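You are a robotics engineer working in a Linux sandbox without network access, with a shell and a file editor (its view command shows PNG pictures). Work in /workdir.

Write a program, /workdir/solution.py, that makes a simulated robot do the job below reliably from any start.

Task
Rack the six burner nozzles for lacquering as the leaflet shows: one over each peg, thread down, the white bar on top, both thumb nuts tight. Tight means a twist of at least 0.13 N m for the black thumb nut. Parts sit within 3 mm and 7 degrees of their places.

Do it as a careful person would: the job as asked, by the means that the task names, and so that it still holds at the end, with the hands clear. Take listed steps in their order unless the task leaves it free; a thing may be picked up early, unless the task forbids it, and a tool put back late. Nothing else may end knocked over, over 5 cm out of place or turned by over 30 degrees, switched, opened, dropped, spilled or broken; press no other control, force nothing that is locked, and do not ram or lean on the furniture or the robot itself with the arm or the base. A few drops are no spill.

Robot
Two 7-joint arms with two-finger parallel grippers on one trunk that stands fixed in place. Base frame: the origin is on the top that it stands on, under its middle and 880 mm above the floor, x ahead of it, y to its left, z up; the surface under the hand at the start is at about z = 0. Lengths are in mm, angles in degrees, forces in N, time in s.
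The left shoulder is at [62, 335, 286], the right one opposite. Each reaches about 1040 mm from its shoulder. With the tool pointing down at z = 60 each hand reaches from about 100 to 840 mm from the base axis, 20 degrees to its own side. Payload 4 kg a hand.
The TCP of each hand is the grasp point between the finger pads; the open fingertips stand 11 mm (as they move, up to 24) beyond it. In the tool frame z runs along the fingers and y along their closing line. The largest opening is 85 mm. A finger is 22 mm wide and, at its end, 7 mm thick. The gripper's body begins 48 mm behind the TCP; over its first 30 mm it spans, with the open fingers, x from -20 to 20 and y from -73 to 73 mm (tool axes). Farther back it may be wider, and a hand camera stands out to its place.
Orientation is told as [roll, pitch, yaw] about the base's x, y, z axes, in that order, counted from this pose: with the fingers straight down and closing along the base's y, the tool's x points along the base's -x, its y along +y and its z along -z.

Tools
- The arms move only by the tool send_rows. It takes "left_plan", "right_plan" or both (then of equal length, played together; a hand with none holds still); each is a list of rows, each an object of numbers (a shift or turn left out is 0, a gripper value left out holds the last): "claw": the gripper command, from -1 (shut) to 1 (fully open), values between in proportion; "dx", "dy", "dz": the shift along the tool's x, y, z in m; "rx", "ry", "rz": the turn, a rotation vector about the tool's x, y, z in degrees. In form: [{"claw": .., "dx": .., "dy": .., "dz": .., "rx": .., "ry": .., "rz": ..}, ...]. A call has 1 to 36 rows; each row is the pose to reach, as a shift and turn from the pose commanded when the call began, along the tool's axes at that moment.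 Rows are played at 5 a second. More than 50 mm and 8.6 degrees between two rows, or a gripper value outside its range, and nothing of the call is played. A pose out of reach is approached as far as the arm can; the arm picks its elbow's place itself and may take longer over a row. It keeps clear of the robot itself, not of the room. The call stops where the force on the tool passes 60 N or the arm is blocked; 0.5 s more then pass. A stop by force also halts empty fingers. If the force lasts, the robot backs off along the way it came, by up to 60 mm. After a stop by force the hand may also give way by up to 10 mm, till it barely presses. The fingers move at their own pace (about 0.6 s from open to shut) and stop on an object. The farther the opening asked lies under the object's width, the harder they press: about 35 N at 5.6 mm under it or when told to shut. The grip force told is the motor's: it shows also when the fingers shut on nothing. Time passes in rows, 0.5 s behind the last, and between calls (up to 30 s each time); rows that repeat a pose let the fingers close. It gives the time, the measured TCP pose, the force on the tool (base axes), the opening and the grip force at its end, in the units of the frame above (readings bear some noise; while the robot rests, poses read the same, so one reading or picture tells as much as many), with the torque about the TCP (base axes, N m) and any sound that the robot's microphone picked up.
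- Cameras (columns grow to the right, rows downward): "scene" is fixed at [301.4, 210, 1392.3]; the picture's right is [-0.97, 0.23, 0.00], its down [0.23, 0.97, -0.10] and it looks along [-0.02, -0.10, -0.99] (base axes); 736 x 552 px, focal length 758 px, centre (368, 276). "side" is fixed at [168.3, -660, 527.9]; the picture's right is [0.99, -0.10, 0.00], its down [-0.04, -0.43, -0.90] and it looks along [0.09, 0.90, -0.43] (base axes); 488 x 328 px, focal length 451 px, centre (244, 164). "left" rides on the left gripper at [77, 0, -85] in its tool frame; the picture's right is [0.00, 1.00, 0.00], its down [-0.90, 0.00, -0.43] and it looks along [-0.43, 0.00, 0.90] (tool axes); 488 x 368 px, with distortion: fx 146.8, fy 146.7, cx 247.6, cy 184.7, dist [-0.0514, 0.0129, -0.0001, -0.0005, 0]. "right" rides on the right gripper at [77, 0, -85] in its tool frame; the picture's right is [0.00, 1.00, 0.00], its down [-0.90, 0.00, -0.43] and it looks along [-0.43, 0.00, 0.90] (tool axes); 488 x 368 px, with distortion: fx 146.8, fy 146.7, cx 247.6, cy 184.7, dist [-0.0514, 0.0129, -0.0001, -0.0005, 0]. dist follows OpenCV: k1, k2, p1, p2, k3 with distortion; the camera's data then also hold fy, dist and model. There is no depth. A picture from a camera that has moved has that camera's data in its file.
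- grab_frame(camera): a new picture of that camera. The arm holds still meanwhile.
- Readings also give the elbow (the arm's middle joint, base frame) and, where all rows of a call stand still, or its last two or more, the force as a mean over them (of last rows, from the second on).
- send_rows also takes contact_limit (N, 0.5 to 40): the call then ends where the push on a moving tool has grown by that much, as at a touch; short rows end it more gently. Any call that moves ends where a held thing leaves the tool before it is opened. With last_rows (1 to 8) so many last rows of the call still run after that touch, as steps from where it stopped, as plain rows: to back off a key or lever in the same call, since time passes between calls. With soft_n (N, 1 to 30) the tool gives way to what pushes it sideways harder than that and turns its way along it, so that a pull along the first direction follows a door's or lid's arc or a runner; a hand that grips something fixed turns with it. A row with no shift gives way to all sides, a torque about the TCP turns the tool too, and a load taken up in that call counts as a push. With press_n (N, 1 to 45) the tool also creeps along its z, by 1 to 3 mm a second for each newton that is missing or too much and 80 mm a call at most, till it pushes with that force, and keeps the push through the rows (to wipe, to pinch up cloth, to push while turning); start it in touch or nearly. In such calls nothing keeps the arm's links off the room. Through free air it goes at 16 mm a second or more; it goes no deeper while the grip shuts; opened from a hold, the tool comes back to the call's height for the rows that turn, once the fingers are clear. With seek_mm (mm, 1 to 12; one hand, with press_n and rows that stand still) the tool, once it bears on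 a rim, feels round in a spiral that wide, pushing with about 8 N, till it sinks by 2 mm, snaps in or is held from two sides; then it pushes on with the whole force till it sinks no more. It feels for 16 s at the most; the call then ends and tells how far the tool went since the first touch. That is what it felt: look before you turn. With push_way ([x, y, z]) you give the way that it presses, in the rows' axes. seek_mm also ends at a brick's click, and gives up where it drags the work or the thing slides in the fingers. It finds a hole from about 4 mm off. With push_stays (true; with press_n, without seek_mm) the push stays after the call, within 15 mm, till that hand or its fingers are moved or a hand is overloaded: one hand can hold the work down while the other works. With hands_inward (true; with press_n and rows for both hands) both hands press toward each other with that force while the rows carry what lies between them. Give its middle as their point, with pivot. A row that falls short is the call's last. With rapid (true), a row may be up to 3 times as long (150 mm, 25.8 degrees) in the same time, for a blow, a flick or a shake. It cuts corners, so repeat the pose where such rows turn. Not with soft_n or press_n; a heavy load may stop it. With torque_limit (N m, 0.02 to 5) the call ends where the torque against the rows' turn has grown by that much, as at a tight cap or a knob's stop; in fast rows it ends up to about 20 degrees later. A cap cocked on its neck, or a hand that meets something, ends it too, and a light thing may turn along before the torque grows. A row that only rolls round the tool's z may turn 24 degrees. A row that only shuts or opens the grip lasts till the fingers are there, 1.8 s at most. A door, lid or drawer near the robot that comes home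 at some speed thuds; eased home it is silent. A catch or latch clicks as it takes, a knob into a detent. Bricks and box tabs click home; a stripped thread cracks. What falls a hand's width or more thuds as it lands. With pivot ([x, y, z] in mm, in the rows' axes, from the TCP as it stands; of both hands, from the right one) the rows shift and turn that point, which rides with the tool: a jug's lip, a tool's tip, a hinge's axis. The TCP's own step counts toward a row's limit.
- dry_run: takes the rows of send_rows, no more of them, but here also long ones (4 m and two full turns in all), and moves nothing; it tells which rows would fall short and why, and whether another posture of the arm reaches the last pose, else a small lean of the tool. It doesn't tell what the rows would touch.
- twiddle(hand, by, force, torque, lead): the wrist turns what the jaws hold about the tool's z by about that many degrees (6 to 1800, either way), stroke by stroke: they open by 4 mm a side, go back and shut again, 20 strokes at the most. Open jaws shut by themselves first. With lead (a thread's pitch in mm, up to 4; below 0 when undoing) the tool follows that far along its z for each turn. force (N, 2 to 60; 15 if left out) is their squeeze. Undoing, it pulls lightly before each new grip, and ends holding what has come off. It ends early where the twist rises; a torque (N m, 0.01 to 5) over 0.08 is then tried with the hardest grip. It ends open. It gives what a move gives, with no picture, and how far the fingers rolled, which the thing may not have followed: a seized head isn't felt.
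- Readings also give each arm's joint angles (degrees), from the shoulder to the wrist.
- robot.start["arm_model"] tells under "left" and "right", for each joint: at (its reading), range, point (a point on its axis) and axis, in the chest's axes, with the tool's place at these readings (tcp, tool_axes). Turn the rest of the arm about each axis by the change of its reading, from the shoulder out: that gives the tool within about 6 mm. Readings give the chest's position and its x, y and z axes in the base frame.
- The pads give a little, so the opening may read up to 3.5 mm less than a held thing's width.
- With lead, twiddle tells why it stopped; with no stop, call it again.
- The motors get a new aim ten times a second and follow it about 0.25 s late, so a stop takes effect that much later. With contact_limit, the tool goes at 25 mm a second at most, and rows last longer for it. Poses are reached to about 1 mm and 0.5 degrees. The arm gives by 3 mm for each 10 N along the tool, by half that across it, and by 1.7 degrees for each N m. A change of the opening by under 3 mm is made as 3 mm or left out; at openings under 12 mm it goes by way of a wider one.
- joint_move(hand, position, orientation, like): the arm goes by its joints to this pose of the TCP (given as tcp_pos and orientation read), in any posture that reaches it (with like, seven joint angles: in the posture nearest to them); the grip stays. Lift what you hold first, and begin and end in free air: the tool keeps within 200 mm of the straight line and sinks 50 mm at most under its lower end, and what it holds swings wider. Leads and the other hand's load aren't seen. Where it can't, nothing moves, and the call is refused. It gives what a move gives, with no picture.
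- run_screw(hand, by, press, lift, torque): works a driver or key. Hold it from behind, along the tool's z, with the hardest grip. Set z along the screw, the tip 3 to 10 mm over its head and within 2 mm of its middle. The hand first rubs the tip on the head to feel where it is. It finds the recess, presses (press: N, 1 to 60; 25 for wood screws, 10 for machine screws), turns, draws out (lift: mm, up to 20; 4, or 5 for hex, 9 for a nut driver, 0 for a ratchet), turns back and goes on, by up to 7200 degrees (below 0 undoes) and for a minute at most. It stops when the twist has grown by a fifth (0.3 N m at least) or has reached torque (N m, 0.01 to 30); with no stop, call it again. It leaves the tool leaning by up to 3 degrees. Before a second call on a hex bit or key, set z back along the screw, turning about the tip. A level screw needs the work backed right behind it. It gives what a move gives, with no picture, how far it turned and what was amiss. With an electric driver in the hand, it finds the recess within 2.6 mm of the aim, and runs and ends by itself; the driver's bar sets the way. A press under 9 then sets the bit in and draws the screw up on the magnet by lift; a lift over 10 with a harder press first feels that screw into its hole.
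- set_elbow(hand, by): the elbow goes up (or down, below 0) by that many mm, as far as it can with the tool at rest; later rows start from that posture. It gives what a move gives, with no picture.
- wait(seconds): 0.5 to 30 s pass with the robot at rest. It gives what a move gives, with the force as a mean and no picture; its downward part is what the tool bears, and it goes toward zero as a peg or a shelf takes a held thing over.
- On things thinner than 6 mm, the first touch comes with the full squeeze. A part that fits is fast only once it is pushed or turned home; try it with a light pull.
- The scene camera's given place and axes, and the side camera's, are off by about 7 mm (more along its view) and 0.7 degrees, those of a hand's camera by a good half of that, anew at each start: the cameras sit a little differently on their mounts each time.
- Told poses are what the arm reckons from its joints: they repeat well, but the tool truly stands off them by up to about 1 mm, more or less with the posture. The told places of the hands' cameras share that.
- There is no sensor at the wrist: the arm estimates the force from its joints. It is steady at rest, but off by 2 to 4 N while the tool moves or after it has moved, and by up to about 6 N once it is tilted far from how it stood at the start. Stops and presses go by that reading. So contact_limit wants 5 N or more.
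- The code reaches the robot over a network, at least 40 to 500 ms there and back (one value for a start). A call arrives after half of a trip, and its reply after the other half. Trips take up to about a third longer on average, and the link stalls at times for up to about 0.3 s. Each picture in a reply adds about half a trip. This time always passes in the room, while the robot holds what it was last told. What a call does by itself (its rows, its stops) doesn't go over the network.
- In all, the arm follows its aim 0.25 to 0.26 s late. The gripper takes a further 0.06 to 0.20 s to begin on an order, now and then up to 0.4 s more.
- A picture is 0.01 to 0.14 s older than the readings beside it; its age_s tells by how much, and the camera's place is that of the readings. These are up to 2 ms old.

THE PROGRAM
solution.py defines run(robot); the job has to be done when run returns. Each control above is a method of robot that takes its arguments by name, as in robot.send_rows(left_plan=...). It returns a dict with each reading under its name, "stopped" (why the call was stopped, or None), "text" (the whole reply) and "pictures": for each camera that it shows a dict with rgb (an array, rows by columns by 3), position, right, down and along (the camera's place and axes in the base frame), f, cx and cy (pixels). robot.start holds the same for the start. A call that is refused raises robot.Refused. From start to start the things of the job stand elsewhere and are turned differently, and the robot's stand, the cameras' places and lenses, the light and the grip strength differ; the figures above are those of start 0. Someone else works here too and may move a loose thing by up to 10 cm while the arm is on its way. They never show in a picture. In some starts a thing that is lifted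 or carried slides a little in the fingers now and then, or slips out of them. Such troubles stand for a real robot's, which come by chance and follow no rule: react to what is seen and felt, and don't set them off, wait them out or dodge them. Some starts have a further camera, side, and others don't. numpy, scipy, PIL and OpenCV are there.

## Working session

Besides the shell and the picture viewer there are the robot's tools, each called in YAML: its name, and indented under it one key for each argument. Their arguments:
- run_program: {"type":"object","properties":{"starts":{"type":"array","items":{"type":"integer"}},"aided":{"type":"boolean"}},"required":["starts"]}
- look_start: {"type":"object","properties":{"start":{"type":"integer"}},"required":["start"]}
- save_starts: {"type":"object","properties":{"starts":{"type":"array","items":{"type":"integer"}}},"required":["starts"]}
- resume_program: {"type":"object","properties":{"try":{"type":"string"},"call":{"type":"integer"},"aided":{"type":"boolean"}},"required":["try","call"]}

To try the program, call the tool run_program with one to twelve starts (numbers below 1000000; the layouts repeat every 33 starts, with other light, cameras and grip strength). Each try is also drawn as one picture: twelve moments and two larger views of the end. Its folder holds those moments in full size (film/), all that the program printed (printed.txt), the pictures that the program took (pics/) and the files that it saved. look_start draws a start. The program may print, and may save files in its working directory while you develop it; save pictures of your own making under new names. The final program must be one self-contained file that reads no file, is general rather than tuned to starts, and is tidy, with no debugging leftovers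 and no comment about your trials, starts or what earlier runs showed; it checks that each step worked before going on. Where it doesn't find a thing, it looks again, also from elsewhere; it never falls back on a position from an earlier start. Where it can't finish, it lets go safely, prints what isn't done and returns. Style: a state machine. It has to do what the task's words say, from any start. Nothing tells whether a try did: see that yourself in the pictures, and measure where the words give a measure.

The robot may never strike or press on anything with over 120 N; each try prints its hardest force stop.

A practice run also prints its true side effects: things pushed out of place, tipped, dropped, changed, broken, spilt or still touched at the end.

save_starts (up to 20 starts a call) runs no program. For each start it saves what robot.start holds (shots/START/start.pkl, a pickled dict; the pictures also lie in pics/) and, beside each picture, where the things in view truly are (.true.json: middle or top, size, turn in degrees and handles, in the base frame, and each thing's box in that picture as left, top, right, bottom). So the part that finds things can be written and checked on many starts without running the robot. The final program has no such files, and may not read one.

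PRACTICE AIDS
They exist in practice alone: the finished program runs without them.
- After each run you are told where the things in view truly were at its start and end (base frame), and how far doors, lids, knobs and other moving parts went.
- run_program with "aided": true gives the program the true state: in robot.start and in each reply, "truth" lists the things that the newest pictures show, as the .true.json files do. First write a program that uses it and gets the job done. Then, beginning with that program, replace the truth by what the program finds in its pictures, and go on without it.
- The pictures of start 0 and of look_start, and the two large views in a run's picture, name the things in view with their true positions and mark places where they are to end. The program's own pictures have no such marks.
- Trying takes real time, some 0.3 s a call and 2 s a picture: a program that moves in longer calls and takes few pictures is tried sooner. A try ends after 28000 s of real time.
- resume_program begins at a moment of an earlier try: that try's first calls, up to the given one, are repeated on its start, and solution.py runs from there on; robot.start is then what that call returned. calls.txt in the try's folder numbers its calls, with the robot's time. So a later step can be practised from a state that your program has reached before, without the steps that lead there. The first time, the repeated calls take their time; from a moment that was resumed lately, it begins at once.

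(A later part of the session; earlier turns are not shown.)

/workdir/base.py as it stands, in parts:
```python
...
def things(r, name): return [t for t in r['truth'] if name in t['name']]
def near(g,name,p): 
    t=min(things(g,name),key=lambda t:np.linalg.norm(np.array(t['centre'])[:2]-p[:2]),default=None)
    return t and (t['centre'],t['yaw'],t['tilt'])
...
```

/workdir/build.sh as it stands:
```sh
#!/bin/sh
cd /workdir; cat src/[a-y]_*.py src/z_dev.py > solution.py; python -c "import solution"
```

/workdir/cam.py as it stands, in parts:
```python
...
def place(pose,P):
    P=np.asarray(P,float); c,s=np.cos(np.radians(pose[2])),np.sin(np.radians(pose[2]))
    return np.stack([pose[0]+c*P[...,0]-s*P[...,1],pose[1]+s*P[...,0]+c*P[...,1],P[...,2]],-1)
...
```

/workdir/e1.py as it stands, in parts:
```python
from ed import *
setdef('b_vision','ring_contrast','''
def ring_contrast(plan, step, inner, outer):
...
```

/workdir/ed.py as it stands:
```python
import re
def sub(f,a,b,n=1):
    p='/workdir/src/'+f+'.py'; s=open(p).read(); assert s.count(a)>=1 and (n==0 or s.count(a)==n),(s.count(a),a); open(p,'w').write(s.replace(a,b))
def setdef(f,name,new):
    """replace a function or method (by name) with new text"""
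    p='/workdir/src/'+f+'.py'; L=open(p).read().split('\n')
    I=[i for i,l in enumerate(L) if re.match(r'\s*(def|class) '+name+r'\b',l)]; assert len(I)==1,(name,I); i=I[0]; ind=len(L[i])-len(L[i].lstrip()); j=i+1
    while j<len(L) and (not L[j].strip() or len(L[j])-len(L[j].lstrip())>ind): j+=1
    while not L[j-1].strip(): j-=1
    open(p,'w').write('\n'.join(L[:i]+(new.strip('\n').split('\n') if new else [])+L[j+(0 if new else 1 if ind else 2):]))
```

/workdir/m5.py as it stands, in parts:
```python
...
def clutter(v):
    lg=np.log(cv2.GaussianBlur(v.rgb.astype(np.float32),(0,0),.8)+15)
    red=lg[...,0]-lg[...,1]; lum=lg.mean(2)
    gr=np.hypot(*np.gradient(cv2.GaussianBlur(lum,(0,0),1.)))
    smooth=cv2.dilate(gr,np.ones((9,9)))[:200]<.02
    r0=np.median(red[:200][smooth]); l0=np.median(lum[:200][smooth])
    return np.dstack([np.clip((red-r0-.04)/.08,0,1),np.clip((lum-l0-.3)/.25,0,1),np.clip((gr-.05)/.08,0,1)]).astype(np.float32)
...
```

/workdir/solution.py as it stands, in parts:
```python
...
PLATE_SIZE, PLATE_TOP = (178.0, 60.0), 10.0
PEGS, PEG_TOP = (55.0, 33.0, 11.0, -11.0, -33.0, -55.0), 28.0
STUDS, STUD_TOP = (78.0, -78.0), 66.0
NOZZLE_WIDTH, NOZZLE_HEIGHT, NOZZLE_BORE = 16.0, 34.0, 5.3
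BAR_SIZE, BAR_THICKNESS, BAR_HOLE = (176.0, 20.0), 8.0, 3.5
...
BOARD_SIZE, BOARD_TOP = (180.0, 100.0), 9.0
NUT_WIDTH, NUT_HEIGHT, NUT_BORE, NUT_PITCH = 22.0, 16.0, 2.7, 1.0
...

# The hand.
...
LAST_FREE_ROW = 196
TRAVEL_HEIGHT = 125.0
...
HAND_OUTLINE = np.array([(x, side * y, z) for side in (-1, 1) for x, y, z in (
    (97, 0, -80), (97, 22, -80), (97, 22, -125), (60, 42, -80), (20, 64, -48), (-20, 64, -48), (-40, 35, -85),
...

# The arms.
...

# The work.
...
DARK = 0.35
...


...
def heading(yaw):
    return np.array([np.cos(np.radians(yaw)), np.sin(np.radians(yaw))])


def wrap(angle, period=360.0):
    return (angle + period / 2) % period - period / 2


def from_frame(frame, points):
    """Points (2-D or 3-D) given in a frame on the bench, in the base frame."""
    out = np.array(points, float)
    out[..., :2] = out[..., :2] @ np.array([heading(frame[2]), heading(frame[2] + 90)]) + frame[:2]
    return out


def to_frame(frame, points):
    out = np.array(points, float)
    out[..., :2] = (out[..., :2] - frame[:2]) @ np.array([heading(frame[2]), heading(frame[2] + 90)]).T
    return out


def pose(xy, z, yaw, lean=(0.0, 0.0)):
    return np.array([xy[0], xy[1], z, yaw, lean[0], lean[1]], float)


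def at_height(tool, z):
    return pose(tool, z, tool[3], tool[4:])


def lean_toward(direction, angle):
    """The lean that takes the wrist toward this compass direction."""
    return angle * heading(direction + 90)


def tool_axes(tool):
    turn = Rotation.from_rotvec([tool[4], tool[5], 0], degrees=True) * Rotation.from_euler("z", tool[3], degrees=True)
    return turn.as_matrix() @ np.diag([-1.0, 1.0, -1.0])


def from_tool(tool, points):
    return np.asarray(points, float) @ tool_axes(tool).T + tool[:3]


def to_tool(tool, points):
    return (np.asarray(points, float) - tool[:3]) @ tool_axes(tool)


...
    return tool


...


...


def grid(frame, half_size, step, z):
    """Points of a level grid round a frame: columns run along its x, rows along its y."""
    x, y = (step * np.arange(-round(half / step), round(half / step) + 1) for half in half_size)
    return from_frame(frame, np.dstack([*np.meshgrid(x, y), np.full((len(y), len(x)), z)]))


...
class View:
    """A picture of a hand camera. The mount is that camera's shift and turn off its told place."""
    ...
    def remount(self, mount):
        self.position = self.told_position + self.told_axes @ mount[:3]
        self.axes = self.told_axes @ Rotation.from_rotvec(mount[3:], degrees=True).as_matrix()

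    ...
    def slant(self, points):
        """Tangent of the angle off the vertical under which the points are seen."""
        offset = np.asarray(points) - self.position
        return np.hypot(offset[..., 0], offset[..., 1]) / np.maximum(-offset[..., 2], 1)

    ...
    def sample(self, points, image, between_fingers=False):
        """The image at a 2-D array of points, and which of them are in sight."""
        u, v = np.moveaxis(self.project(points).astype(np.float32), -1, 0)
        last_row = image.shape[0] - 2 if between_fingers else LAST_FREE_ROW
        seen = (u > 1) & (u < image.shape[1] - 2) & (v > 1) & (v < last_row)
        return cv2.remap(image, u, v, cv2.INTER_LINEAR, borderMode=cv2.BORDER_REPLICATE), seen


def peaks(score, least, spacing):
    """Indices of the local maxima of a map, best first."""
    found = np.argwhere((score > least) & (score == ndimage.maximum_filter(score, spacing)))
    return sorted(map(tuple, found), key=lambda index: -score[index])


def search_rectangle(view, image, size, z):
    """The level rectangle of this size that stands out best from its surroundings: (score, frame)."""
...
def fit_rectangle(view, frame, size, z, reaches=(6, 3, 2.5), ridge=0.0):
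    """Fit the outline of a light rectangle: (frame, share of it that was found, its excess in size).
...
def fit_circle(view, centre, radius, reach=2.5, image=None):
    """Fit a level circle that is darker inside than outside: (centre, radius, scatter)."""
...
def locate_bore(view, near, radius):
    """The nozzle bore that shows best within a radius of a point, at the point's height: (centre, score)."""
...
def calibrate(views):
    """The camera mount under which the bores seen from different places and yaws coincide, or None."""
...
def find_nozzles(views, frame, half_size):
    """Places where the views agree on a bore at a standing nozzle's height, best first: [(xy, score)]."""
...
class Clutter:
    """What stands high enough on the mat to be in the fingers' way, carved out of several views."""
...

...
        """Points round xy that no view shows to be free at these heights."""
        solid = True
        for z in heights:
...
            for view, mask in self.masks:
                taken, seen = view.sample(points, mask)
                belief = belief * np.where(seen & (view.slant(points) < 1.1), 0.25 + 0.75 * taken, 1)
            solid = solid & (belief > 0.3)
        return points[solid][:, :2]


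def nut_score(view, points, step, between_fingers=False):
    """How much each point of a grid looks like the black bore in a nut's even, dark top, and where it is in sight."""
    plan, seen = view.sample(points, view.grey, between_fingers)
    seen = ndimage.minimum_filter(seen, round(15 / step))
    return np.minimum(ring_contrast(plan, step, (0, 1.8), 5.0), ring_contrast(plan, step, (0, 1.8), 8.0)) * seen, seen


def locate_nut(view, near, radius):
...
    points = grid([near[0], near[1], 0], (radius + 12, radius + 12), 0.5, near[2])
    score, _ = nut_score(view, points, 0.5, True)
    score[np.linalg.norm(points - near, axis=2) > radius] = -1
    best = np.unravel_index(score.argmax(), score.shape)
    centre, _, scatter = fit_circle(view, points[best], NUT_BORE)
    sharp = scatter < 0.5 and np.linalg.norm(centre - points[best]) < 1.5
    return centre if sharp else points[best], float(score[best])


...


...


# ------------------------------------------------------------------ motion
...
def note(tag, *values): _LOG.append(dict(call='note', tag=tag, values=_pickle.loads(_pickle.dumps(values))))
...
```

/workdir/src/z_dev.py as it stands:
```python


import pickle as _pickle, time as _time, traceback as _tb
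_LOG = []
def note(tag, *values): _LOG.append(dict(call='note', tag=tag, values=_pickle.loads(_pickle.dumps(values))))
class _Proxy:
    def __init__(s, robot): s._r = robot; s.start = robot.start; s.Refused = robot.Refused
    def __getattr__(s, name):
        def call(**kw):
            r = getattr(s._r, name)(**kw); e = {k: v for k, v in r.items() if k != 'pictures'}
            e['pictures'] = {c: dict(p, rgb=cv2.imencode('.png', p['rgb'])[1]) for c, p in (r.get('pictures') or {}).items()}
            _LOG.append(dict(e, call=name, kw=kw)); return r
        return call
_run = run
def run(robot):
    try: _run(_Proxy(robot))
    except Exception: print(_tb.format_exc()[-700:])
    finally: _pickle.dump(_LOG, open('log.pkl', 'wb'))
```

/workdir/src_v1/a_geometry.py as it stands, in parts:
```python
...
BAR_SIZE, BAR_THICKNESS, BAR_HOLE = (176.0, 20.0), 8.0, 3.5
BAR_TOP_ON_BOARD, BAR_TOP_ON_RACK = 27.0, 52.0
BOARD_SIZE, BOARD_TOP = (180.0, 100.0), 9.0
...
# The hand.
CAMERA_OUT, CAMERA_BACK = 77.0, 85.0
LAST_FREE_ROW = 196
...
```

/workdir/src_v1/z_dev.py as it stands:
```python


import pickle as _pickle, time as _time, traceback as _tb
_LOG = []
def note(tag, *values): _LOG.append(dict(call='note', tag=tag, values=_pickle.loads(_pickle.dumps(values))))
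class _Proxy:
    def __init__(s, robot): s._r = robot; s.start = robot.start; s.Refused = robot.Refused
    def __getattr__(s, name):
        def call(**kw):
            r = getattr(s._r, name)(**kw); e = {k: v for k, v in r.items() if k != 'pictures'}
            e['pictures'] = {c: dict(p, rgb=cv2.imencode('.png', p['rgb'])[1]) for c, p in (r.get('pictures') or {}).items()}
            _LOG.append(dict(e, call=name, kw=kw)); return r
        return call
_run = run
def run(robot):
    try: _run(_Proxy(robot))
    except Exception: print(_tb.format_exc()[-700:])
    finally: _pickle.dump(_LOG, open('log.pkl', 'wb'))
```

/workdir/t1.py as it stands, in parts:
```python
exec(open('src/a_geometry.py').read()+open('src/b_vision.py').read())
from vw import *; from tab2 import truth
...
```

View /workdir/v/a.png

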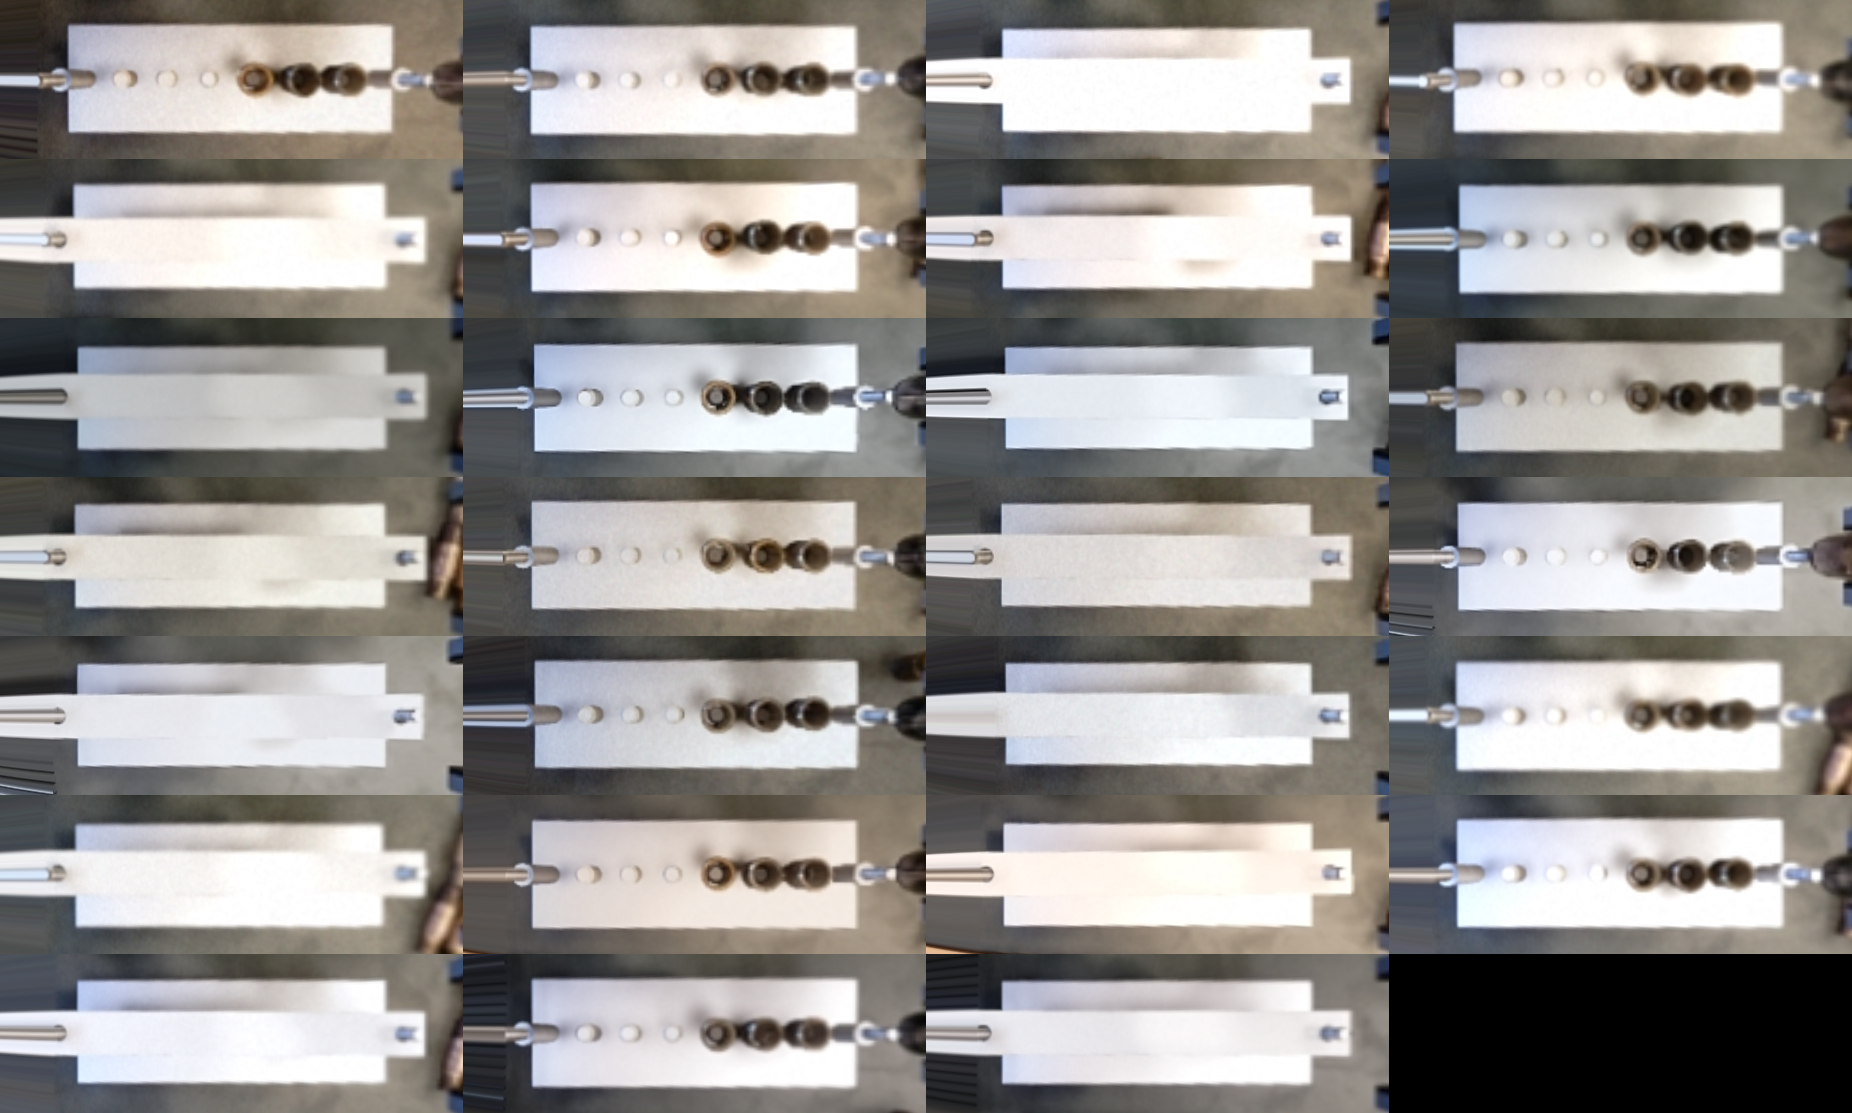

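```bash
cd /workdir && cp -r src src_v1 2>/dev/null; cat > e2.py <<'E'
from ed import *
# ---- geometry
setdef('a_geometry','camera_over','')
sub('a_geometry','def grid(','''def tool_for(place, yaw, tilt, held=(0.0, 0.0, 0.0)):
    """The pose that brings a point of the tool frame to a place. The tilt leans the wrist away from the camera."""
    tool = pose(place, place[2], yaw, lean_toward(yaw, tilt))
    tool[:3] = from_tool(tool, -np.asarray(held))
    return tool


def camera_over(xy, z, yaw, tilt=0.0):
    """The pose with the TCP at height z and the hand camera right above xy."""
    return at_height(tool_for([xy[0], xy[1], 0], yaw, tilt, CAMERA), z)


def box_distance(points, centre, half_size):
    """How far 2-D points lie outside a box; below 0 inside it."""
    outside = np.abs(points - centre) - half_size
    return np.linalg.norm(np.maximum(outside, 0), axis=-1) + np.minimum(outside.max(axis=-1), 0)


def grid(''')
sub('a_geometry','CAMERA_OUT, CAMERA_BACK = 77.0, 85.0','CAMERA = (77.0, 0.0, -85.0)')
sub('a_geometry','BAR_TOP_ON_BOARD, BAR_TOP_ON_RACK = 27.0, 52.0','BAR_TOP_ON_BOARD, BAR_TOP_ON_RACK = 27.0, 52.5')
# ---- vision
setdef('b_vision','obstacles','''
    def obstacles(self, xy, radius=60, heights=(15, 21)):
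        """Points round xy that no view shows to be free at these heights."""
        solid = True
        for z in heights:
            points, belief = grid([xy[0], xy[1], 0], (radius, radius), self.STEP, z), 1.0
            for view, mask in self.masks:
                taken, seen = view.sample(points, mask)
                belief = belief * np.where(seen & (view.slant(points) < 1.1), 0.25 + 0.75 * taken, 1)
            solid = solid & (belief > 0.3)
        return points[solid][:, :2]
''')
setdef('b_vision','locate_nut','''
def locate_nut(view, near, radius):
    """The nut's bore that shows best within a radius of a point, at the point's height: (centre, score)."""
    points = grid([near[0], near[1], 0], (radius + 12, radius + 12), 0.5, near[2])
    score, _ = nut_score(view, points, 0.5, True)
    score[np.linalg.norm(points - near, axis=2) > radius] = -1
    best = np.unravel_index(score.argmax(), score.shape)
    centre, _, scatter = fit_circle(view, points[best], NUT_BORE)
    sharp = scatter < 0.5 and np.linalg.norm(centre - points[best]) < 1.5
    return centre if sharp else points[best], float(score[best])


def find_nuts(view, points, step):
    """The tops of the nuts that lie flat at the height of a grid of points, best first."""
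    score, _ = nut_score(view, points, step)
    note("nuts", [np.r_[points[peak], score[peak]] for peak in peaks(score, 0.25, round(18 / step))])
    return [points[peak] for peak in peaks(score, 0.5, round(18 / step))]


def darkness(view, rack, x, z):
    """By how much a ring of 6 mm radius, at x along the rack and at height z, is darker than the plate."""
    ring = np.column_stack([6 * heading(np.arange(0, 360, 15)).T + (x, 0), np.full(24, z)])
    plate = [(along, across, PLATE_TOP) for along in range(-60, 61, 10) for across in (-22, 22)]
    shades = [np.median(view.sample(from_frame(rack, [points]), view.lightness, True)[0]) for points in (plate, ring)]
    return float(shades[0] - shades[1])
''')
E
python e2.py
cat > src/c_hand.py <<'E'


# ------------------------------------------------------------------ motion

class Setback(Exception):
    """A step didn't work, and the job has to take stock."""


class Hand:
    """One arm. Rows count from the pose last commanded, so that pose is kept as aim."""

    def __init__(self, robot, side):
        self.robot, self.side = robot, side
        self.reply = robot.wait(seconds=0.5)
        self.mount = np.zeros(6)
        self.aim = np.zeros(6)
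        self.trust_reading()

    def reading(self, name):
        return np.array(self.reply[f"{self.side}_{name}"], float)

    @property
    def width(self):
        return float(self.reading("gripper_width"))

    @property
    def measured(self):
        turn = Rotation.from_euler("xyz", self.reading("orientation"), degrees=True)
        up = turn.apply([0, 0, 1])
        lean = lean_toward(np.degrees(np.arctan2(up[1], up[0])), np.degrees(np.arctan2(np.hypot(*up[:2]), up[2])))
        yaw = (Rotation.from_rotvec([*lean, 0], degrees=True).inv() * turn).as_rotvec(degrees=True)[2]
        return np.array([*self.reading("tcp_pos"), self.aim[3] + wrap(yaw - self.aim[3]), *lean])

    def trust_reading(self):
        self.aim, self.variance, self.turns = self.measured, 0.3, 1

    def correct_aim(self, origin):
        """Average the scatter of single landings out of the aim."""
        error, moved = self.measured - self.aim, self.aim - origin
        if np.linalg.norm(moved[:3]) > 1.5:
            self.variance += (0.0015 * np.linalg.norm(moved[:3])) ** 2
            gain = self.variance / (self.variance + 0.14)
            self.aim[:3] += gain * error[:3]
            self.variance *= 1 - gain
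        if np.linalg.norm(moved[3:]) > 1:
            self.turns = min(self.turns + 1, 8)
            self.aim[3:] += error[3:] / self.turns

    def spread(self, path, step, turn):
        """Poses from the aim along a path, at most a step and a turn apart."""
        poses, last = [], self.aim
        for goal in path:
            change = goal - last
            count = int(np.ceil(max(np.linalg.norm(change[:3]) / step, np.linalg.norm(change[3:]) / turn, 1)))
            poses += [last + change * (i + 1) / count for i in range(count)]
            last = goal
        return poses

    def rows(self, poses, width=None):
        axes, rows = tool_axes(self.aim), []
        for tool in poses:
            turn = Rotation.from_matrix(axes.T @ tool_axes(tool)).as_rotvec(degrees=True)
            values = [*to_tool(self.aim, tool[:3]) / 1000, *turn] + ([] if width is None else [width / 42.5 - 1])
            rows.append(dict(zip(("dx", "dy", "dz", "rx", "ry", "rz", "claw"), map(float, values))))
        return {f"{self.side}_plan": rows}

    def reaches(self, *path):
        try:
            return "every row is in reach" in self.robot.dry_run(**self.rows(self.spread(path, 100, 30)))["text"]
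        except self.robot.Refused:
            return False

    def move(self, *path, width=None, step=40.0, turn=8.0, touching=False, **options):
        """Go along a path; returns why the robot stopped short, or None."""
        poses = self.spread(path, step, turn)
        for first in range(0, len(poses), 36):
            origin, part = self.aim, poses[first:first + 36]
            self.reply = self.robot.send_rows(**self.rows(part, width), **options)
            self.aim = part[-1].copy()
            if self.reply["stopped"]:
                self.aim = origin
                fine = np.array([origin] + self.spread(part, 0.1, 0.2))
                gaps = fine - self.measured
                gaps[:, 3] = wrap(gaps[:, 3])
                self.aim = fine[np.linalg.norm(gaps, axis=1).argmin()]
            astray = "out of reach" in self.reply["text"] or np.linalg.norm(self.measured - self.aim) > 5
            if astray or "press_n" in options:
                self.trust_reading()
            elif not (touching or self.reply["stopped"]):
                self.correct_aim(origin)
            if self.reply["stopped"] or (astray and "press_n" not in options):
                return self.reply["stopped"] or "a pose was out of reach"
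        return None

    def go(self, *path, **options):
        """Move through free air."""
        stop = self.move(*path, **options)
        if stop:
            raise Setback(stop)

    def grip(self, width):
        self.move(self.aim, width=width)
        return self.width

    def lower(self, z, step=4.0, limit=8.0):
        """Go down gently, to this height or to the first touch."""
        self.move(at_height(self.aim, z), step=step, touching=True, contact_limit=limit)

    def feel_in(self, radius):
        """Press straight down and feel round for the fit."""
        self.move(self.aim, self.aim, self.aim, press_n=8, seek_mm=radius, push_way=(-tool_axes(self.aim)[2]).tolist())

    def rise(self, z=TRAVEL_HEIGHT, step=25.0):
        if self.aim[2] < z - 1:
            self.go(at_height(self.aim, z), step=step)

    def screw(self, angle):
        """One stroke on a nut: (how far it went, whether the twist rose)."""
        self.reply = self.robot.twiddle(hand=self.side, by=angle, force=15, torque=SEATING_TWIST, lead=NUT_PITCH)
        self.aim[3] -= self.reply["fingers rolled"]
        self.trust_reading()
        stop = self.reply["stopped"]
        if stop and "twist" not in stop:
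            raise Setback(stop)
        return self.reply["fingers rolled"], bool(stop)

    def twist(self):
        """The moment about the vertical, at rest."""
        self.reply = self.robot.wait(seconds=1.5)
        return self.reading("moment")[2]

    def look(self):
        return View(self.robot.grab_frame(camera=self.side)["pictures"][self.side], self.measured, self.mount)
E
cat > src/d_job.py <<'E'


# ----------------------------------------------------------------- the job

class Bench:
    """Where the rack and the parts board are, and how the working hand gets about between the tall things."""

    def __init__(self, hand):
        self.hand = hand
        self.rack = self.board = self.clutter = None

    def intrusion(self, poses):
        """How deep the hand gets into the room of the cleaner, behind the board, or of the leaflet, beside it."""
        corners = np.array([from_tool(tool, HAND_OUTLINE) for tool in poses])
        x, y, z = np.moveaxis(to_frame(self.board, corners), -1, 0)
        cleaner = np.min([x + 80, y - 68, 255 - z], axis=0)
        leaflet = np.min([x - 110 - 0.75 * z, 245 - z], axis=0)
        return max(cleaner.max(), leaflet.max(), 0)

    def route(self, goal, then):
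        """A clear way to the goal from which the arm also reaches the poses that follow, or None."""
        hand, here = self.hand, self.hand.aim
        if self.intrusion([goal, *then]) > 0:
            return None
        out, back = (np.r_[from_frame(self.board, np.minimum(to_frame(self.board, end[:2]), (60, -50))), end[2:]]
                     for end in (here, goal))
        hub = [*from_frame(self.board, [-50, -130]), max(here[2], goal[2])]
        ways = [[goal], [np.r_[here[:3], goal[3:]], goal], [np.r_[goal[:3], here[3:]], goal], [out, back, goal],
                [np.r_[hub, here[3:]], np.r_[hub, goal[3:]], goal]]
        allowed = self.intrusion([here])
        return next((way for way in ways if self.intrusion(hand.spread([*way, *then], 15, 8)) <= allowed
                     and hand.reaches(*way, *then)), None)

    def travel(self, plans, width=None):
        """Go to the first pose of the first plan (a list of poses) that can be carried out; returns it, or None."""
        for plan in plans:
            way = self.route(plan[0], plan[1:])
            if way:
                self.hand.go(*way, width=width)
                return plan
        return None

    def hover(self, goals, z, what, width=None):
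        """Go to height z over the first of the goals that is in reach, and return that goal."""
        plan = self.travel([[at_height(goal, z), goal] for goal in goals], width)
        if plan is None:
            raise Setback(f"{what} is out of reach")
        return plan[1]

    def look_at(self, xy, z, yaw, period=45):
        """A view from right above xy, or None where the hand can't get there."""
        plans = [[camera_over(xy, z, turned, tilt)] for turned in wrist_yaws(yaw, period)[:5] for tilt in (0, 12)]
        return self.hand.look() if self.travel(plans) else None

    def find_fixtures(self):
        """Find the rack and the parts board from high above."""
        best = {}
        self.hand.rise(280, 40)
        for xy in ((300, 130), (280, 0), (300, 290), (220, 130)):
            self.hand.move(camera_over(xy, 280, -90))
            view = self.hand.look()
            for name, image, size, z in (("rack", view.lightness, PLATE_SIZE, PLATE_TOP),
                                         ("board", view.blueness, BOARD_SIZE, BOARD_TOP)):
                found = search_rectangle(view, image, size, z)
                note("find " + name, *found)
                best[name] = max(best.get(name, found), found, key=lambda entry: entry[0])
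            if min(score for score, _ in best.values()) > 0.65:
                break
        if min(score for score, _ in best.values()) < 0.45:
            raise Setback("the rack or the parts board wasn't found")
        self.rack = facing_right(best["rack"][1])
        self.board = best["board"][1] if self.board is None else self.board

    def measure_rack(self, yaw=None):
        """Bring the rack's frame up to date, and return the view that it was measured in."""
        for _ in range(3):
            view = self.look_at(self.rack, TRAVEL_HEIGHT, self.rack[2] if yaw is None else yaw, 90)
            if view is None:
                break
            frame, share, excess = fit_rectangle(view, self.rack, PLATE_SIZE, PLATE_TOP, ridge=14)
            note("rack", frame, share, excess, [darkness(view, frame, x, 44) for x in PEGS], [darkness(view, frame, x, 70) for x in STUDS])
            if share > 0.6 and abs(excess) < 1.5:
                self.rack = frame
                return view
            score, frame = search_rectangle(view, view.lightness, PLATE_SIZE, PLATE_TOP)
            if score > 0.5:
                self.rack = facing_right(frame)
            else:
                self.find_fixtures()
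        raise Setback("the rack couldn't be measured")

    def roomy_yaws(self, obstacles, xy, opening, yaw):
        """Yaws for a grip on something round: those with room for the fingers and near to this yaw first."""
        obstacles = obstacles[np.linalg.norm(obstacles - xy[:2], axis=1) > opening / 2]

        def cost(turned):
            gaps = box_distance(np.abs(to_frame([*xy[:2], turned], obstacles)), (0, opening / 2 + 6), (11, 7))
            return np.sum(np.clip(1 - gaps / 6, 0, 1.5) ** 2) + abs(turned - yaw) / 15

        return sorted(wrist_yaws(yaw, 15), key=cost)

    def roomier_place(self):
        """The nearest frame to which the rack can be slid so that the hand gets to all of it."""
        obstacles = self.clutter.obstacles(self.rack, 200, (3, 7))
        obstacles = obstacles[box_distance(to_frame(self.rack, obstacles), 0, np.divide(PLATE_SIZE, 2)) > 7]

        def cost(frame):
            hit = False
            for share in (0.25, 0.5, 0.75, 1.0):
                local = to_frame(self.rack + share * (frame - self.rack), obstacles)
                hit = hit | (box_distance(local, 0, np.divide(PLATE_SIZE, 2)) < 3) | (box_distance(local, (PLATE_GRIP, 0), (11, 46)) < 0)
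            return effort(frame) + hit.sum() / 4 - 5 * min(elbow_room(frame, STUDS + PEGS) - 4, 0)

        def effort(frame):
            return np.linalg.norm(frame - self.rack)

        frames = [self.rack + change for change in itertools.product(range(-40, 61, 4), range(-100, 21, 4), range(-24, 25, 4))]
        frames = sorted(frames, key=lambda frame: effort(frame) - 5 * min(elbow_room(frame, STUDS + PEGS) - 4, 0))
        best = min(frames[:800], key=cost)
        note("shift", self.rack, best - self.rack, cost(best), effort(best), elbow_room(best, STUDS + PEGS))
        return best


def wrist_yaws(yaw, period):
    """The yaws in the wrist's range that equal this one up to a period, nearest to it first."""
    return sorted((y for y in yaw + period * np.arange(-24, 25) if -290 < y < 50), key=lambda y: abs(y - yaw))


def facing_right(frame):
    return np.array([*frame[:2], wrap(frame[2] + 90, 180) - 90])


def elbow_room(rack, spots):
    """The margin by which the upright right hand gets to these spots along the rack, past the left arm's foot."""
    points = from_frame(rack, [(x, 0) for x in spots])
    return min(UPRIGHT_REACH - np.linalg.norm(points - RIGHT_SHOULDER, axis=1).max(),
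               np.linalg.norm(points - LEFT_SHOULDER, axis=1).min() - SHOULDER_GAP)


class Job:
    """The state machine: each state is a method that returns the next state, or None at the end."""

    def __init__(self, robot):
        self.hand, self.other = Hand(robot, "right"), Hand(robot, "left")
        self.bench = Bench(self.hand)
        self.views, self.nozzles = [], []
        self.calibrated = self.bar_on = self.shifted = False
        self.free_pegs, self.bare_studs, self.loose_nuts = list(PEGS), list(STUDS), list(STUDS)
        self.turned = dict.fromkeys(STUDS, 0.0)
        self.source = self.held = None

    def left_to_do(self):
        return ", ".join(text for text, due in (
            (f"{len(self.free_pegs)} peg(s) without a nozzle", self.free_pegs), ("the bar is not on", not self.bar_on),
            (f"{len(self.bare_studs)} nut(s) not on", self.bare_studs),
            (f"{len(self.loose_nuts)} nut(s) not tight", self.loose_nuts)) if due)

    # ---- handling

    def grasp(self, grip, width, what):
        """Come down to a grip, shut the fingers and check by their opening that they hold the part."""
        hand = self.hand
        self.opening = hand.width
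        hand.go(at_height(grip, min(hand.aim[2], grip[2] + 36)))
        hand.lower(grip[2], 5)
        if hand.measured[2] > grip[2] + 2.5:
            raise Setback(f"the fingers met something beside {what}")
        self.source = grip
        if abs(hand.grip(0) - width) > 2.2:
            raise Setback(f"the fingers missed {what}")

    def check_held(self, width, what):
        if abs(self.hand.width - width) > 3:
            raise Setback(f"{what} left the fingers")

    def fit_on(self, z, slack, width, what, step=3.0):
        """Lower the held part until the TCP is at height z, give or take the slack, and let it go there."""
        hand = self.hand
        hand.lower(z - 1, step)
        note("fit", what, hand.measured[2] - z, hand.reading("force"))
        if hand.measured[2] > z + slack:
            hand.lower(z - 1, 1.5, 6)
            note("push", what, hand.measured[2] - z, hand.reading("force"))
        for radius in (3, 5):
            self.check_held(width, what)
            if hand.measured[2] > z + slack:
                hand.feel_in(radius)
                note("seek", what, hand.measured[2] - z, hand.reading("force"))
        self.check_held(width, what)
        if hand.measured[2] > z + slack:
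            raise Setback(f"{what} didn't go on")
        self.release()

    def release(self):
        self.hand.grip(self.opening)
        self.source = None

    @property
    def tilt(self):
        """The tilt with which the held part was taken."""
        return self.source[4:] @ heading(self.source[3] + 90)

    # ---- states

    def park_other_arm(self):
        self.other.move(at_height(self.other.aim, max(400, self.other.aim[2])), pose((150, 720), 400, 40))
        return self.choose_step

    def choose_step(self):
        if self.bench.rack is None:
            return self.find_fixtures
        if self.free_pegs and not self.nozzles:
            return self.survey
        if not self.shifted and elbow_room(self.bench.rack, self.free_pegs[:1] or STUDS) < 0:
            return self.shift_rack
        if self.free_pegs:
            return self.pick_nozzle
        if not self.bar_on:
            return self.pick_bar
        if any(self.turned[x] < FREE_TURN for x in self.loose_nuts if x not in self.bare_studs):
            return self.run_nut_down
        if self.bare_studs:
            return self.pick_nut
        return self.tighten_nut if self.loose_nuts else self.withdraw

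    def regroup(self):
        """After a setback: put back what is still held, and get the hand clear."""
        hand = self.hand
        self.nozzles = []
        if self.source is not None:
            if hand.width > 5 and np.linalg.norm(hand.aim - self.source) > 4:
                hand.rise(step=8)
                self.bench.hover([self.source], TRAVEL_HEIGHT, "the part's place")
                hand.lower(self.source[2])
            self.release()
        hand.grip(max(hand.width, 30))
        hand.rise()
        return self.check_rack if self.calibrated else self.choose_step

    def find_fixtures(self):
        self.bench.find_fixtures()
        return self.choose_step

    def survey(self):
        """Photograph the bench from a ring of places, and find the standing nozzles and what is round them."""
        bench, hand = self.bench, self.hand
        offset = np.array([-25, -30]) * (bool(self.views) and not self.calibrated)
        views = [bench.look_at(from_frame(bench.board, offset + xy), (140, 115)[i % 2], -200 + 28 * i)
                 for i, xy in enumerate(SURVEY_STATIONS)]
        views = [view for view in views if view]
        if not self.calibrated:
            views = self.views = self.views[-9:] + views
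            mount = calibrate(views)
            if mount is None:
                raise Setback("too few nozzles were seen to calibrate the camera")
            note("mount", mount)
            hand.mount, self.calibrated = mount, True
            for view in views:
                view.remount(mount)
            view = bench.look_at(from_frame(bench.board, [0, -25]), TRAVEL_HEIGHT, bench.board[2] - 90)
            if view:
                score, frame = search_rectangle(view, view.blueness, BOARD_SIZE, BOARD_TOP)
                bench.board = frame if score > 0.5 else bench.board
                note("board", bench.board, score)
                views.append(view)
        views.append(bench.measure_rack())
        bench.clutter = Clutter(views)
        found = find_nozzles(views, [*from_frame(bench.board, [-90, -170]), bench.board[2]], (280, 250))
        note("nozzles", [np.r_[xy, score] for xy, score in found])
        found = [xy for xy, score in found if score > 0.9 and box_distance(to_frame(bench.rack, xy), 0, (85, 8)) > 0]
        self.nozzles = sorted(found[:len(self.free_pegs)], key=lambda xy: np.linalg.norm(xy - bench.rack[:2]))
        if not self.nozzles:
            raise Setback("no standing nozzle was found")
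        return self.choose_step

    def shift_rack(self):
        """Slide the rack a little, by its plate, where the hand can't get to all of it."""
        bench, hand = self.bench, self.hand
        bench.measure_rack()
        start, end = bench.rack, bench.roomier_place()
        grip, goal = (pose(from_frame(frame, [PLATE_GRIP, 0]), 21, frame[2]) for frame in (start, end))
        if not bench.travel([[at_height(grip, 105), grip, goal, at_height(goal, 105)]], PLATE_SIZE[1] + 9):
            self.shifted = True
            raise Setback("the rack's plate is out of reach")
        self.grasp(grip, PLATE_SIZE[1], "the rack")
        self.source = None
        hand.move(goal, step=4, turn=2, touching=True, contact_limit=15)
        self.release()
        bench.rack = np.r_[from_frame([*hand.aim[:2], hand.aim[3]], [-PLATE_GRIP, 0]), hand.aim[3]]
        self.shifted = True
        hand.rise(105)
        return self.check_rack

    def check_rack(self):
        """See which pegs and studs carry their parts."""
        bench = self.bench
        view = bench.measure_rack()
        if not self.bar_on:
            self.free_pegs = [x for x in PEGS if darkness(view, bench.rack, x, NOZZLE_TOP_ON_RACK) < DARK]
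        return self.choose_step

    def pick_nozzle(self):
        bench, hand, xy = self.bench, self.hand, self.nozzles.pop(0)
        top, opening = np.r_[xy, NOZZLE_HEIGHT], NOZZLE_WIDTH + 10
        yaws = bench.roomy_yaws(bench.clutter.obstacles(xy), xy, opening, bench.rack[2])
        grip = bench.hover([tool_for(top, yaw, 0, NOZZLE_GRIP) for yaw in yaws[:10]], 105, "a nozzle", opening)
        centre, score = locate_bore(hand.look(), top, 5)
        note("hover", xy, centre - top, score, grip[3])
        if score < 0.8 or np.linalg.norm(centre - top) > 3:
            raise Setback("a nozzle is no longer where it was seen")
        self.grasp(grip, NOZZLE_WIDTH, "a nozzle")
        view = hand.look()
        centre, score = locate_bore(view, top, 5)
        note("grip", hand.width, to_tool(view.tool, centre), score, to_tool(view.tool, top))
        self.held = to_tool(view.tool, centre if abs(to_tool(view.tool, centre)[1]) < 1.2 else top) * [1, 0, 1]
        hand.rise()
        return self.place_nozzle

    def place_nozzle(self):
        bench, hand = self.bench, self.hand
        self.check_rack()
        top = from_frame(bench.rack, [self.free_pegs[0], 0, NOZZLE_TOP_ON_RACK])
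        goal = bench.hover([tool_for(top, bench.rack[2], 0, self.held)], 115, "a peg")
        hand.go(at_height(goal, 92), step=15)
        view = hand.look()
        centre, score = locate_bore(view, from_tool(view.tool, self.held), 8)
        note("over", hand.width, to_tool(view.tool, centre) - self.held, score)
        self.fit_on(goal[2], 11, NOZZLE_WIDTH, "the nozzle")
        hand.rise(105)
        self.free_pegs.pop(0)
        return self.choose_step if self.free_pegs else self.check_rack

    def pick_bar(self):
        bench, hand = self.bench, self.hand
        view = bench.look_at(from_frame(bench.board, [0, -25]), 105, bench.board[2] - 90)
        score, frame = search_rectangle(view, view.lightness, BAR_SIZE, BAR_TOP_ON_BOARD)
        frame, share, excess = fit_rectangle(view, frame, BAR_SIZE, BAR_TOP_ON_BOARD)
        note("bar", score, frame, share, excess)
        if share < 0.6:
            raise Setback("the bar wasn't found")
        top, yaw = np.r_[frame[:2], BAR_TOP_ON_BOARD], wrap(frame[2], 180)
        grips = [tool_for(top, turned, tilt, BAR_GRIP) for tilt in (0, 22, 32) for turned in wrist_yaws(yaw, 180)]
        grip = bench.hover(grips, 105, "the bar", BAR_SIZE[1] + 12)
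        self.grasp(grip, BAR_SIZE[1], "the bar")
        view = hand.look()
        hole, radius, scatter = fit_circle(view, from_frame([*top[:2], grip[3]], [STUDS[1], 0, top[2]]), BAR_HOLE)
        self.held = to_tool(view.tool, hole) * [1, 0, 1]
        note("bar grip", hand.width, to_tool(view.tool, hole), radius, scatter, to_frame([*top[:2], grip[3]], hole), self.tilt)
        if scatter > 0.4 or abs(radius - BAR_HOLE) > 1:
            raise Setback("the bar is no longer where it was seen")
        hand.rise(TRAVEL_HEIGHT + self.tilt)
        return self.place_bar

    def place_bar(self):
        bench, hand = self.bench, self.hand
        if self.tilt < 1:
            bench.measure_rack(bench.rack[2] + (90 if hand.aim[3] > bench.rack[2] else -90))
        stud = from_frame(bench.rack, [STUDS[1], 0, BAR_TOP_ON_RACK])
        goal = bench.hover([tool_for(stud, bench.rack[2], self.tilt, self.held)], 115, "the rack")
        hand.go(at_height(goal, goal[2] + 31), step=15)
        view = hand.look()
        hole, radius, scatter = fit_circle(view, from_tool(view.tool, self.held), BAR_HOLE)
        note("bar over", hand.width, to_tool(view.tool, hole) - self.held, radius, scatter)
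        self.fit_on(goal[2], 8, BAR_SIZE[1], "the bar", 2.0)
        hand.rise()
        view = bench.measure_rack()
        self.bar_on = all(darkness(view, bench.rack, x, NOZZLE_TOP_ON_RACK) < DARK for x in PEGS)
        return self.choose_step

    def pick_nut(self):
        bench, hand = self.bench, self.hand
        points, opening = grid(bench.board, (96, 56), 0.5, BOARD_TOP + NUT_HEIGHT), NUT_WIDTH + 10
        for x in (0, -60, 60):
            view = bench.look_at(from_frame(bench.board, [x, 0]), 105, bench.board[2] - 90)
            nuts = find_nuts(view, points, 0.5) if view else []
            if nuts:
                break
        else:
            raise Setback("no nut was found")
        top = nuts[0]
        rests = [grid([*from_frame(bench.board, xy), bench.board[2]], (5, 15), 1.5, 0) for xy in BAR_RESTS]
        others = [grid([*nut[:2], 0], (10, 10), 1.5, 0) for nut in nuts[1:]]
        obstacles = np.concatenate([block.reshape(-1, 3)[:, :2] for block in rests + others])
        yaws = bench.roomy_yaws(obstacles, top, opening, bench.board[2] - 90)
        grip = bench.hover([tool_for(top, yaw, NUT_TILT, NUT_GRIP) for yaw in yaws], 105, "a nut", opening)
        hand.go(at_height(grip, grip[2] + 28))
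        centre, score = locate_nut(hand.look(), top, 5)
        note("nut hover", centre - top, score, grip[3])
        if score < 0.5:
            raise Setback("a nut is no longer where it was seen")
        self.grasp(grip + np.r_[centre - top, 0, 0, 0], NUT_WIDTH, "a nut")
        view = hand.look()
        seen, score = locate_nut(view, centre, 5)
        note("nut grip", hand.width, to_tool(view.tool, centre), to_tool(view.tool, seen), score)
        if score < 0.5:
            raise Setback("the nut doesn't sit between the fingers")
        self.held = to_tool(view.tool, seen) * [1, 0, 1]
        hand.rise()
        return self.place_nut

    def place_nut(self):
        bench, hand = self.bench, self.hand
        bench.measure_rack()
        top = from_frame(bench.rack, [self.bare_studs[0], 0, NUT_TOP_AT_FIRST])
        goals = [tool_for(top, yaw, self.tilt, self.held) for yaw in wrist_yaws(bench.rack[2], 30)]
        goal = bench.hover(goals, 125, "a stud")
        hand.go(at_height(goal, goal[2] + 17), step=15)
        view = hand.look()
        seen, score = locate_nut(view, from_tool(view.tool, self.held), 7)
        note("nut over", hand.width, to_tool(view.tool, seen) - self.held, score)
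        if score > 0.5:
            slid = from_tool(goal, to_tool(view.tool, seen) * [1, 0, 1]) - top
            goal[:2] -= slid[:2]
        hand.go(at_height(goal, goal[2] + 14))
        self.fit_on(goal[2], 3, NUT_WIDTH, "the nut", 1.5)
        hand.rise(110)
        self.bare_studs.pop(0)
        return self.choose_step

    def straddle_nut(self, x):
        """Bring the open fingers round the nut on a stud; returns that pose and the room for a stroke."""
        bench, hand = self.bench, self.hand
        view = bench.measure_rack()
        top = from_frame(bench.rack, [x, 0, self.nut_top(x)])
        if darkness(view, bench.rack, x, top[2]) < DARK:
            self.bare_studs.append(x)
            self.turned[x] = 0.0
            raise Setback("a nut is not on its stud")
        plans = []
        for stroke, yaw in itertools.product((120, 75), (-20, 0, 20, -180, -60, -160, -100)):
            start = tool_for(top, yaw, 0, NUT_TURNING_GRIP)
            plans.append([at_height(start, 110), start, start - [0, 0, 0, stroke, 0, 0]])
        plan = bench.travel(plans, NUT_WIDTH + 8)
        if plan is None:
            raise Setback("there is no room to turn a nut")
        hand.lower(plan[1][2])
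        note("straddle", x, plan[1], plan[1][3] - plan[2][3])
        return plan[1], plan[1][3] - plan[2][3]

    def nut_top(self, x):
        return max(NUT_TOP_AT_FIRST - NUT_PITCH * self.turned[x] / 360, BAR_TOP_ON_RACK + NUT_HEIGHT)

    def turn_nut(self, x, start, stroke, total):
        """Turn a nut, stroke by stroke, until it has gone this far in all; returns whether the twist rose first."""
        while self.turned[x] < total:
            self.hand.go(at_height(start, self.nut_top(x) + NUT_TURNING_GRIP[2]), width=NUT_WIDTH + 8)
            rolled, resists = self.hand.screw(float(np.clip(total - self.turned[x], 10, stroke)))
            self.turned[x] += rolled
            note("twiddle", x, self.turned[x], self.hand.aim - start, resists)
            if resists:
                return True
        return False

    def run_nut_down(self):
        """Spin a nut down to just above the bar, so that the two can be tightened evenly."""
        x = next(x for x in STUDS if x not in self.bare_studs and self.turned[x] < FREE_TURN)
        stuck = self.turn_nut(x, *self.straddle_nut(x), FREE_TURN)
        self.hand.rise(110)
        if stuck:
            raise Setback("a nut got stiff before it was down")
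        return self.choose_step

    def tighten_nut(self):
        """Seat a nut and twist it firmly. Whenever it gives much, the other one is tried again."""
        hand, x = self.hand, self.loose_nuts[-1]
        before = self.turned[x]
        start, stroke = self.straddle_nut(x)
        if not self.turn_nut(x, start, stroke, before + 720):
            raise Setback("a nut turns without getting tight")
        for _ in range(8):
            hand.go(start, width=NUT_WIDTH + 8)
            hand.grip(0)
            hand.move(start - [0, 0, 0, 15, 0, 0], turn=3, touching=True)
            twist = hand.twist()
            hand.grip(NUT_WIDTH + 8)
            twist -= hand.twist()
            hand.look()
            note("firm", x, self.turned[x] - before, twist)
            if abs(twist) > SEATING_TWIST:
                break
            self.turned[x] += 15
        else:
            raise Setback("a nut doesn't hold its twist")
        self.loose_nuts = [y for y in STUDS if y != x and (y in self.loose_nuts or self.turned[x] > before + 30)]
        hand.rise(110)
        return self.choose_step

    def withdraw(self):
        self.bench.measure_rack()
        self.hand.rise(220)


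def run(robot):
    job = Job(robot)
    state, setbacks = job.park_other_arm, 0
    while state and setbacks <= MOST_SETBACKS:
        try:
            state = state()
        except Setback as reason:
            print(f"{state.__name__}: {reason}")
            note("setback", str(reason)[:80])
            state, setbacks = job.regroup, setbacks + 1
    print("Not done: " + job.left_to_do() if job.left_to_do() else "Done.")
E
python - <<'E'
from ed import *
sub('a_geometry','''TRAVEL_HEIGHT = 125.0
''','''TRAVEL_HEIGHT = 125.0
# Corners of the hand in its tool frame: camera, knuckles, the box opposite the camera and the wrist.
HAND_OUTLINE = np.array([(x, side * y, z) for side in (-1, 1) for x, y, z in (
    (97, 0, -80), (97, 22, -80), (97, 22, -125), (60, 42, -80), (20, 64, -48), (-20, 64, -48), (-40, 35, -85),
    (-53, 20, -85), (-53, 0, -85), (-53, 20, -125), (-35, 35, -180), (-35, 35, -240), (-35, 35, -300))], float)
# Where the top of each part lies in the tool frame while it is held, and where along the rack its plate is taken.
NOZZLE_GRIP, BAR_GRIP, NUT_GRIP, NUT_TURNING_GRIP = (0, 0, 10.0), (0, 0, 15.0), (0, 0, 15.0), (0, 0, 14.0)
PLATE_GRIP = 45.0
NUT_TILT = 36.0

# The arms.
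RIGHT_SHOULDER, LEFT_SHOULDER = (60.0, -330.0), (60.0, 330.0)
UPRIGHT_REACH, SHOULDER_GAP = 716.0, 124.0

# The work.
SURVEY_STATIONS = ((50, -85), (50, -190), (50, -295), (-70, -295), (-70, -190), (-70, -85), (-190, -85), (-190, -190),
                   (-190, -295))
DARK = 0.35
FREE_TURN = 2100.0
SEATING_TWIST = 0.2
MOST_SETBACKS = 4
''')
sub('a_geometry','''2.7, 1.0
''','''2.7, 1.0
NOZZLE_TOP_ON_RACK, NUT_TOP_AT_FIRST = 44.5, 74.5
BAR_RESTS = ((-55.0, -25.0), (55.0, -25.0))
''')
E
./build.sh && python - <<'E'
import solution as S, lg, numpy as np
lo=[];hi=[]
for run,st in [(13,1),(13,2),(13,3),(13,4),(13,5),(14,6),(14,7),(14,10),(14,11),(14,13),(14,14),(14,15),(14,19),(14,20)]:
    V=[v for v in lg.views(run,st,S) if v.tag=='rack']
    a=[];b=[]
    for k in range(1,8):
        v=V[k]; d=[S.darkness(v,v.note[0],x,44.5) for x in S.PEGS]; b+=d[:k-1]; a+=d[k-1:]
    print(st,round(max(a),2),round(min(b),2),[np.round([S.darkness(v,v.note[0],x,70) for x in S.STUDS],2) for v in V[8:12]])
E
```

```text
Traceback (most recent call last):
  File "<stdin>", line 7, in <module>
IndexError: list index out of range
```

```bash
cd /workdir && python - <<'E'
import solution as S, lg, numpy as np
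for run,st in [(13,1),(13,2),(13,3),(13,4),(13,5),(14,6),(14,7),(14,10),(14,11),(14,13),(14,14),(14,15),(14,19),(14,20)]:
    V=[v for v in lg.views(run,st,S) if v.tag=='rack']
    a=[];b=[]
    for k in range(1,min(8,len(V))):
        v=V[k]; d=[S.darkness(v,v.note[0],x,44.5) for x in S.PEGS]; b+=d[:k-1]; a+=d[k-1:]
    print(st,round(max(a),2),round(min(b),2),*[np.round([S.darkness(v,v.note[0],x,70) for x in S.STUDS],2) for v in V[8:13]])
E
```

```text
1 0.26 0.53
2 0.23 -0.0 [ 0.36 -0.01] [-0.07  0.16] [0.29 0.06] [0.24 0.07] [0.34 0.75]
3 0.28 0.01 [0.36 0.04] [0.12 0.17] [0.3  0.03] [0.3  0.03] [0.3  0.84]
4 0.22 0.0 [0.36 0.06] [-0.07  0.15] [0.22 0.05] [0.24 0.11] [0.22 0.96]
5 0.27 -0.02 [ 0.37 -0.  ] [-0.09  0.36] [ 0.38 -0.02] [1.77 0.14] [0.38 1.2 ]
6 0.28 0.13 [0.45 0.03] [-0.04  0.18] [1.19 0.05] [1.32 0.11] [0.24 0.72]
7 0.3 -0.03 [0.39 0.02] [-0.12  0.19] [0.21 0.1 ]
10 0.17 0.0 [0.33 0.03] [-0.06  0.34] [ 0.33 -0.01] [0.33 0.02] [0.3  0.63]
11 0.21 -0.02 [0.31 0.02] [-0.04  0.16] [0.17 0.11]
13 0.32 -0.04 [0.45 0.01] [-0.1   0.06] [ 1.43 -0.1 ] [1.46 0.01]
14 0.22 0.05 [0.43 0.03] [-0.09  0.13] [-0.09  0.07]
15 0.21 -0.07 [0.29 0.01] [-0.08  0.14] [0.24 0.08]
19 0.28 -0.0 [0.39 0.04] [-0.1   0.12] [0.24 0.1 ] [0.23 0.11] [0.22 0.78]
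20 0.29 -0.03 [0.42 0.04] [-0.14  0.07] [0.21 0.02] [0.23 0.11]
```

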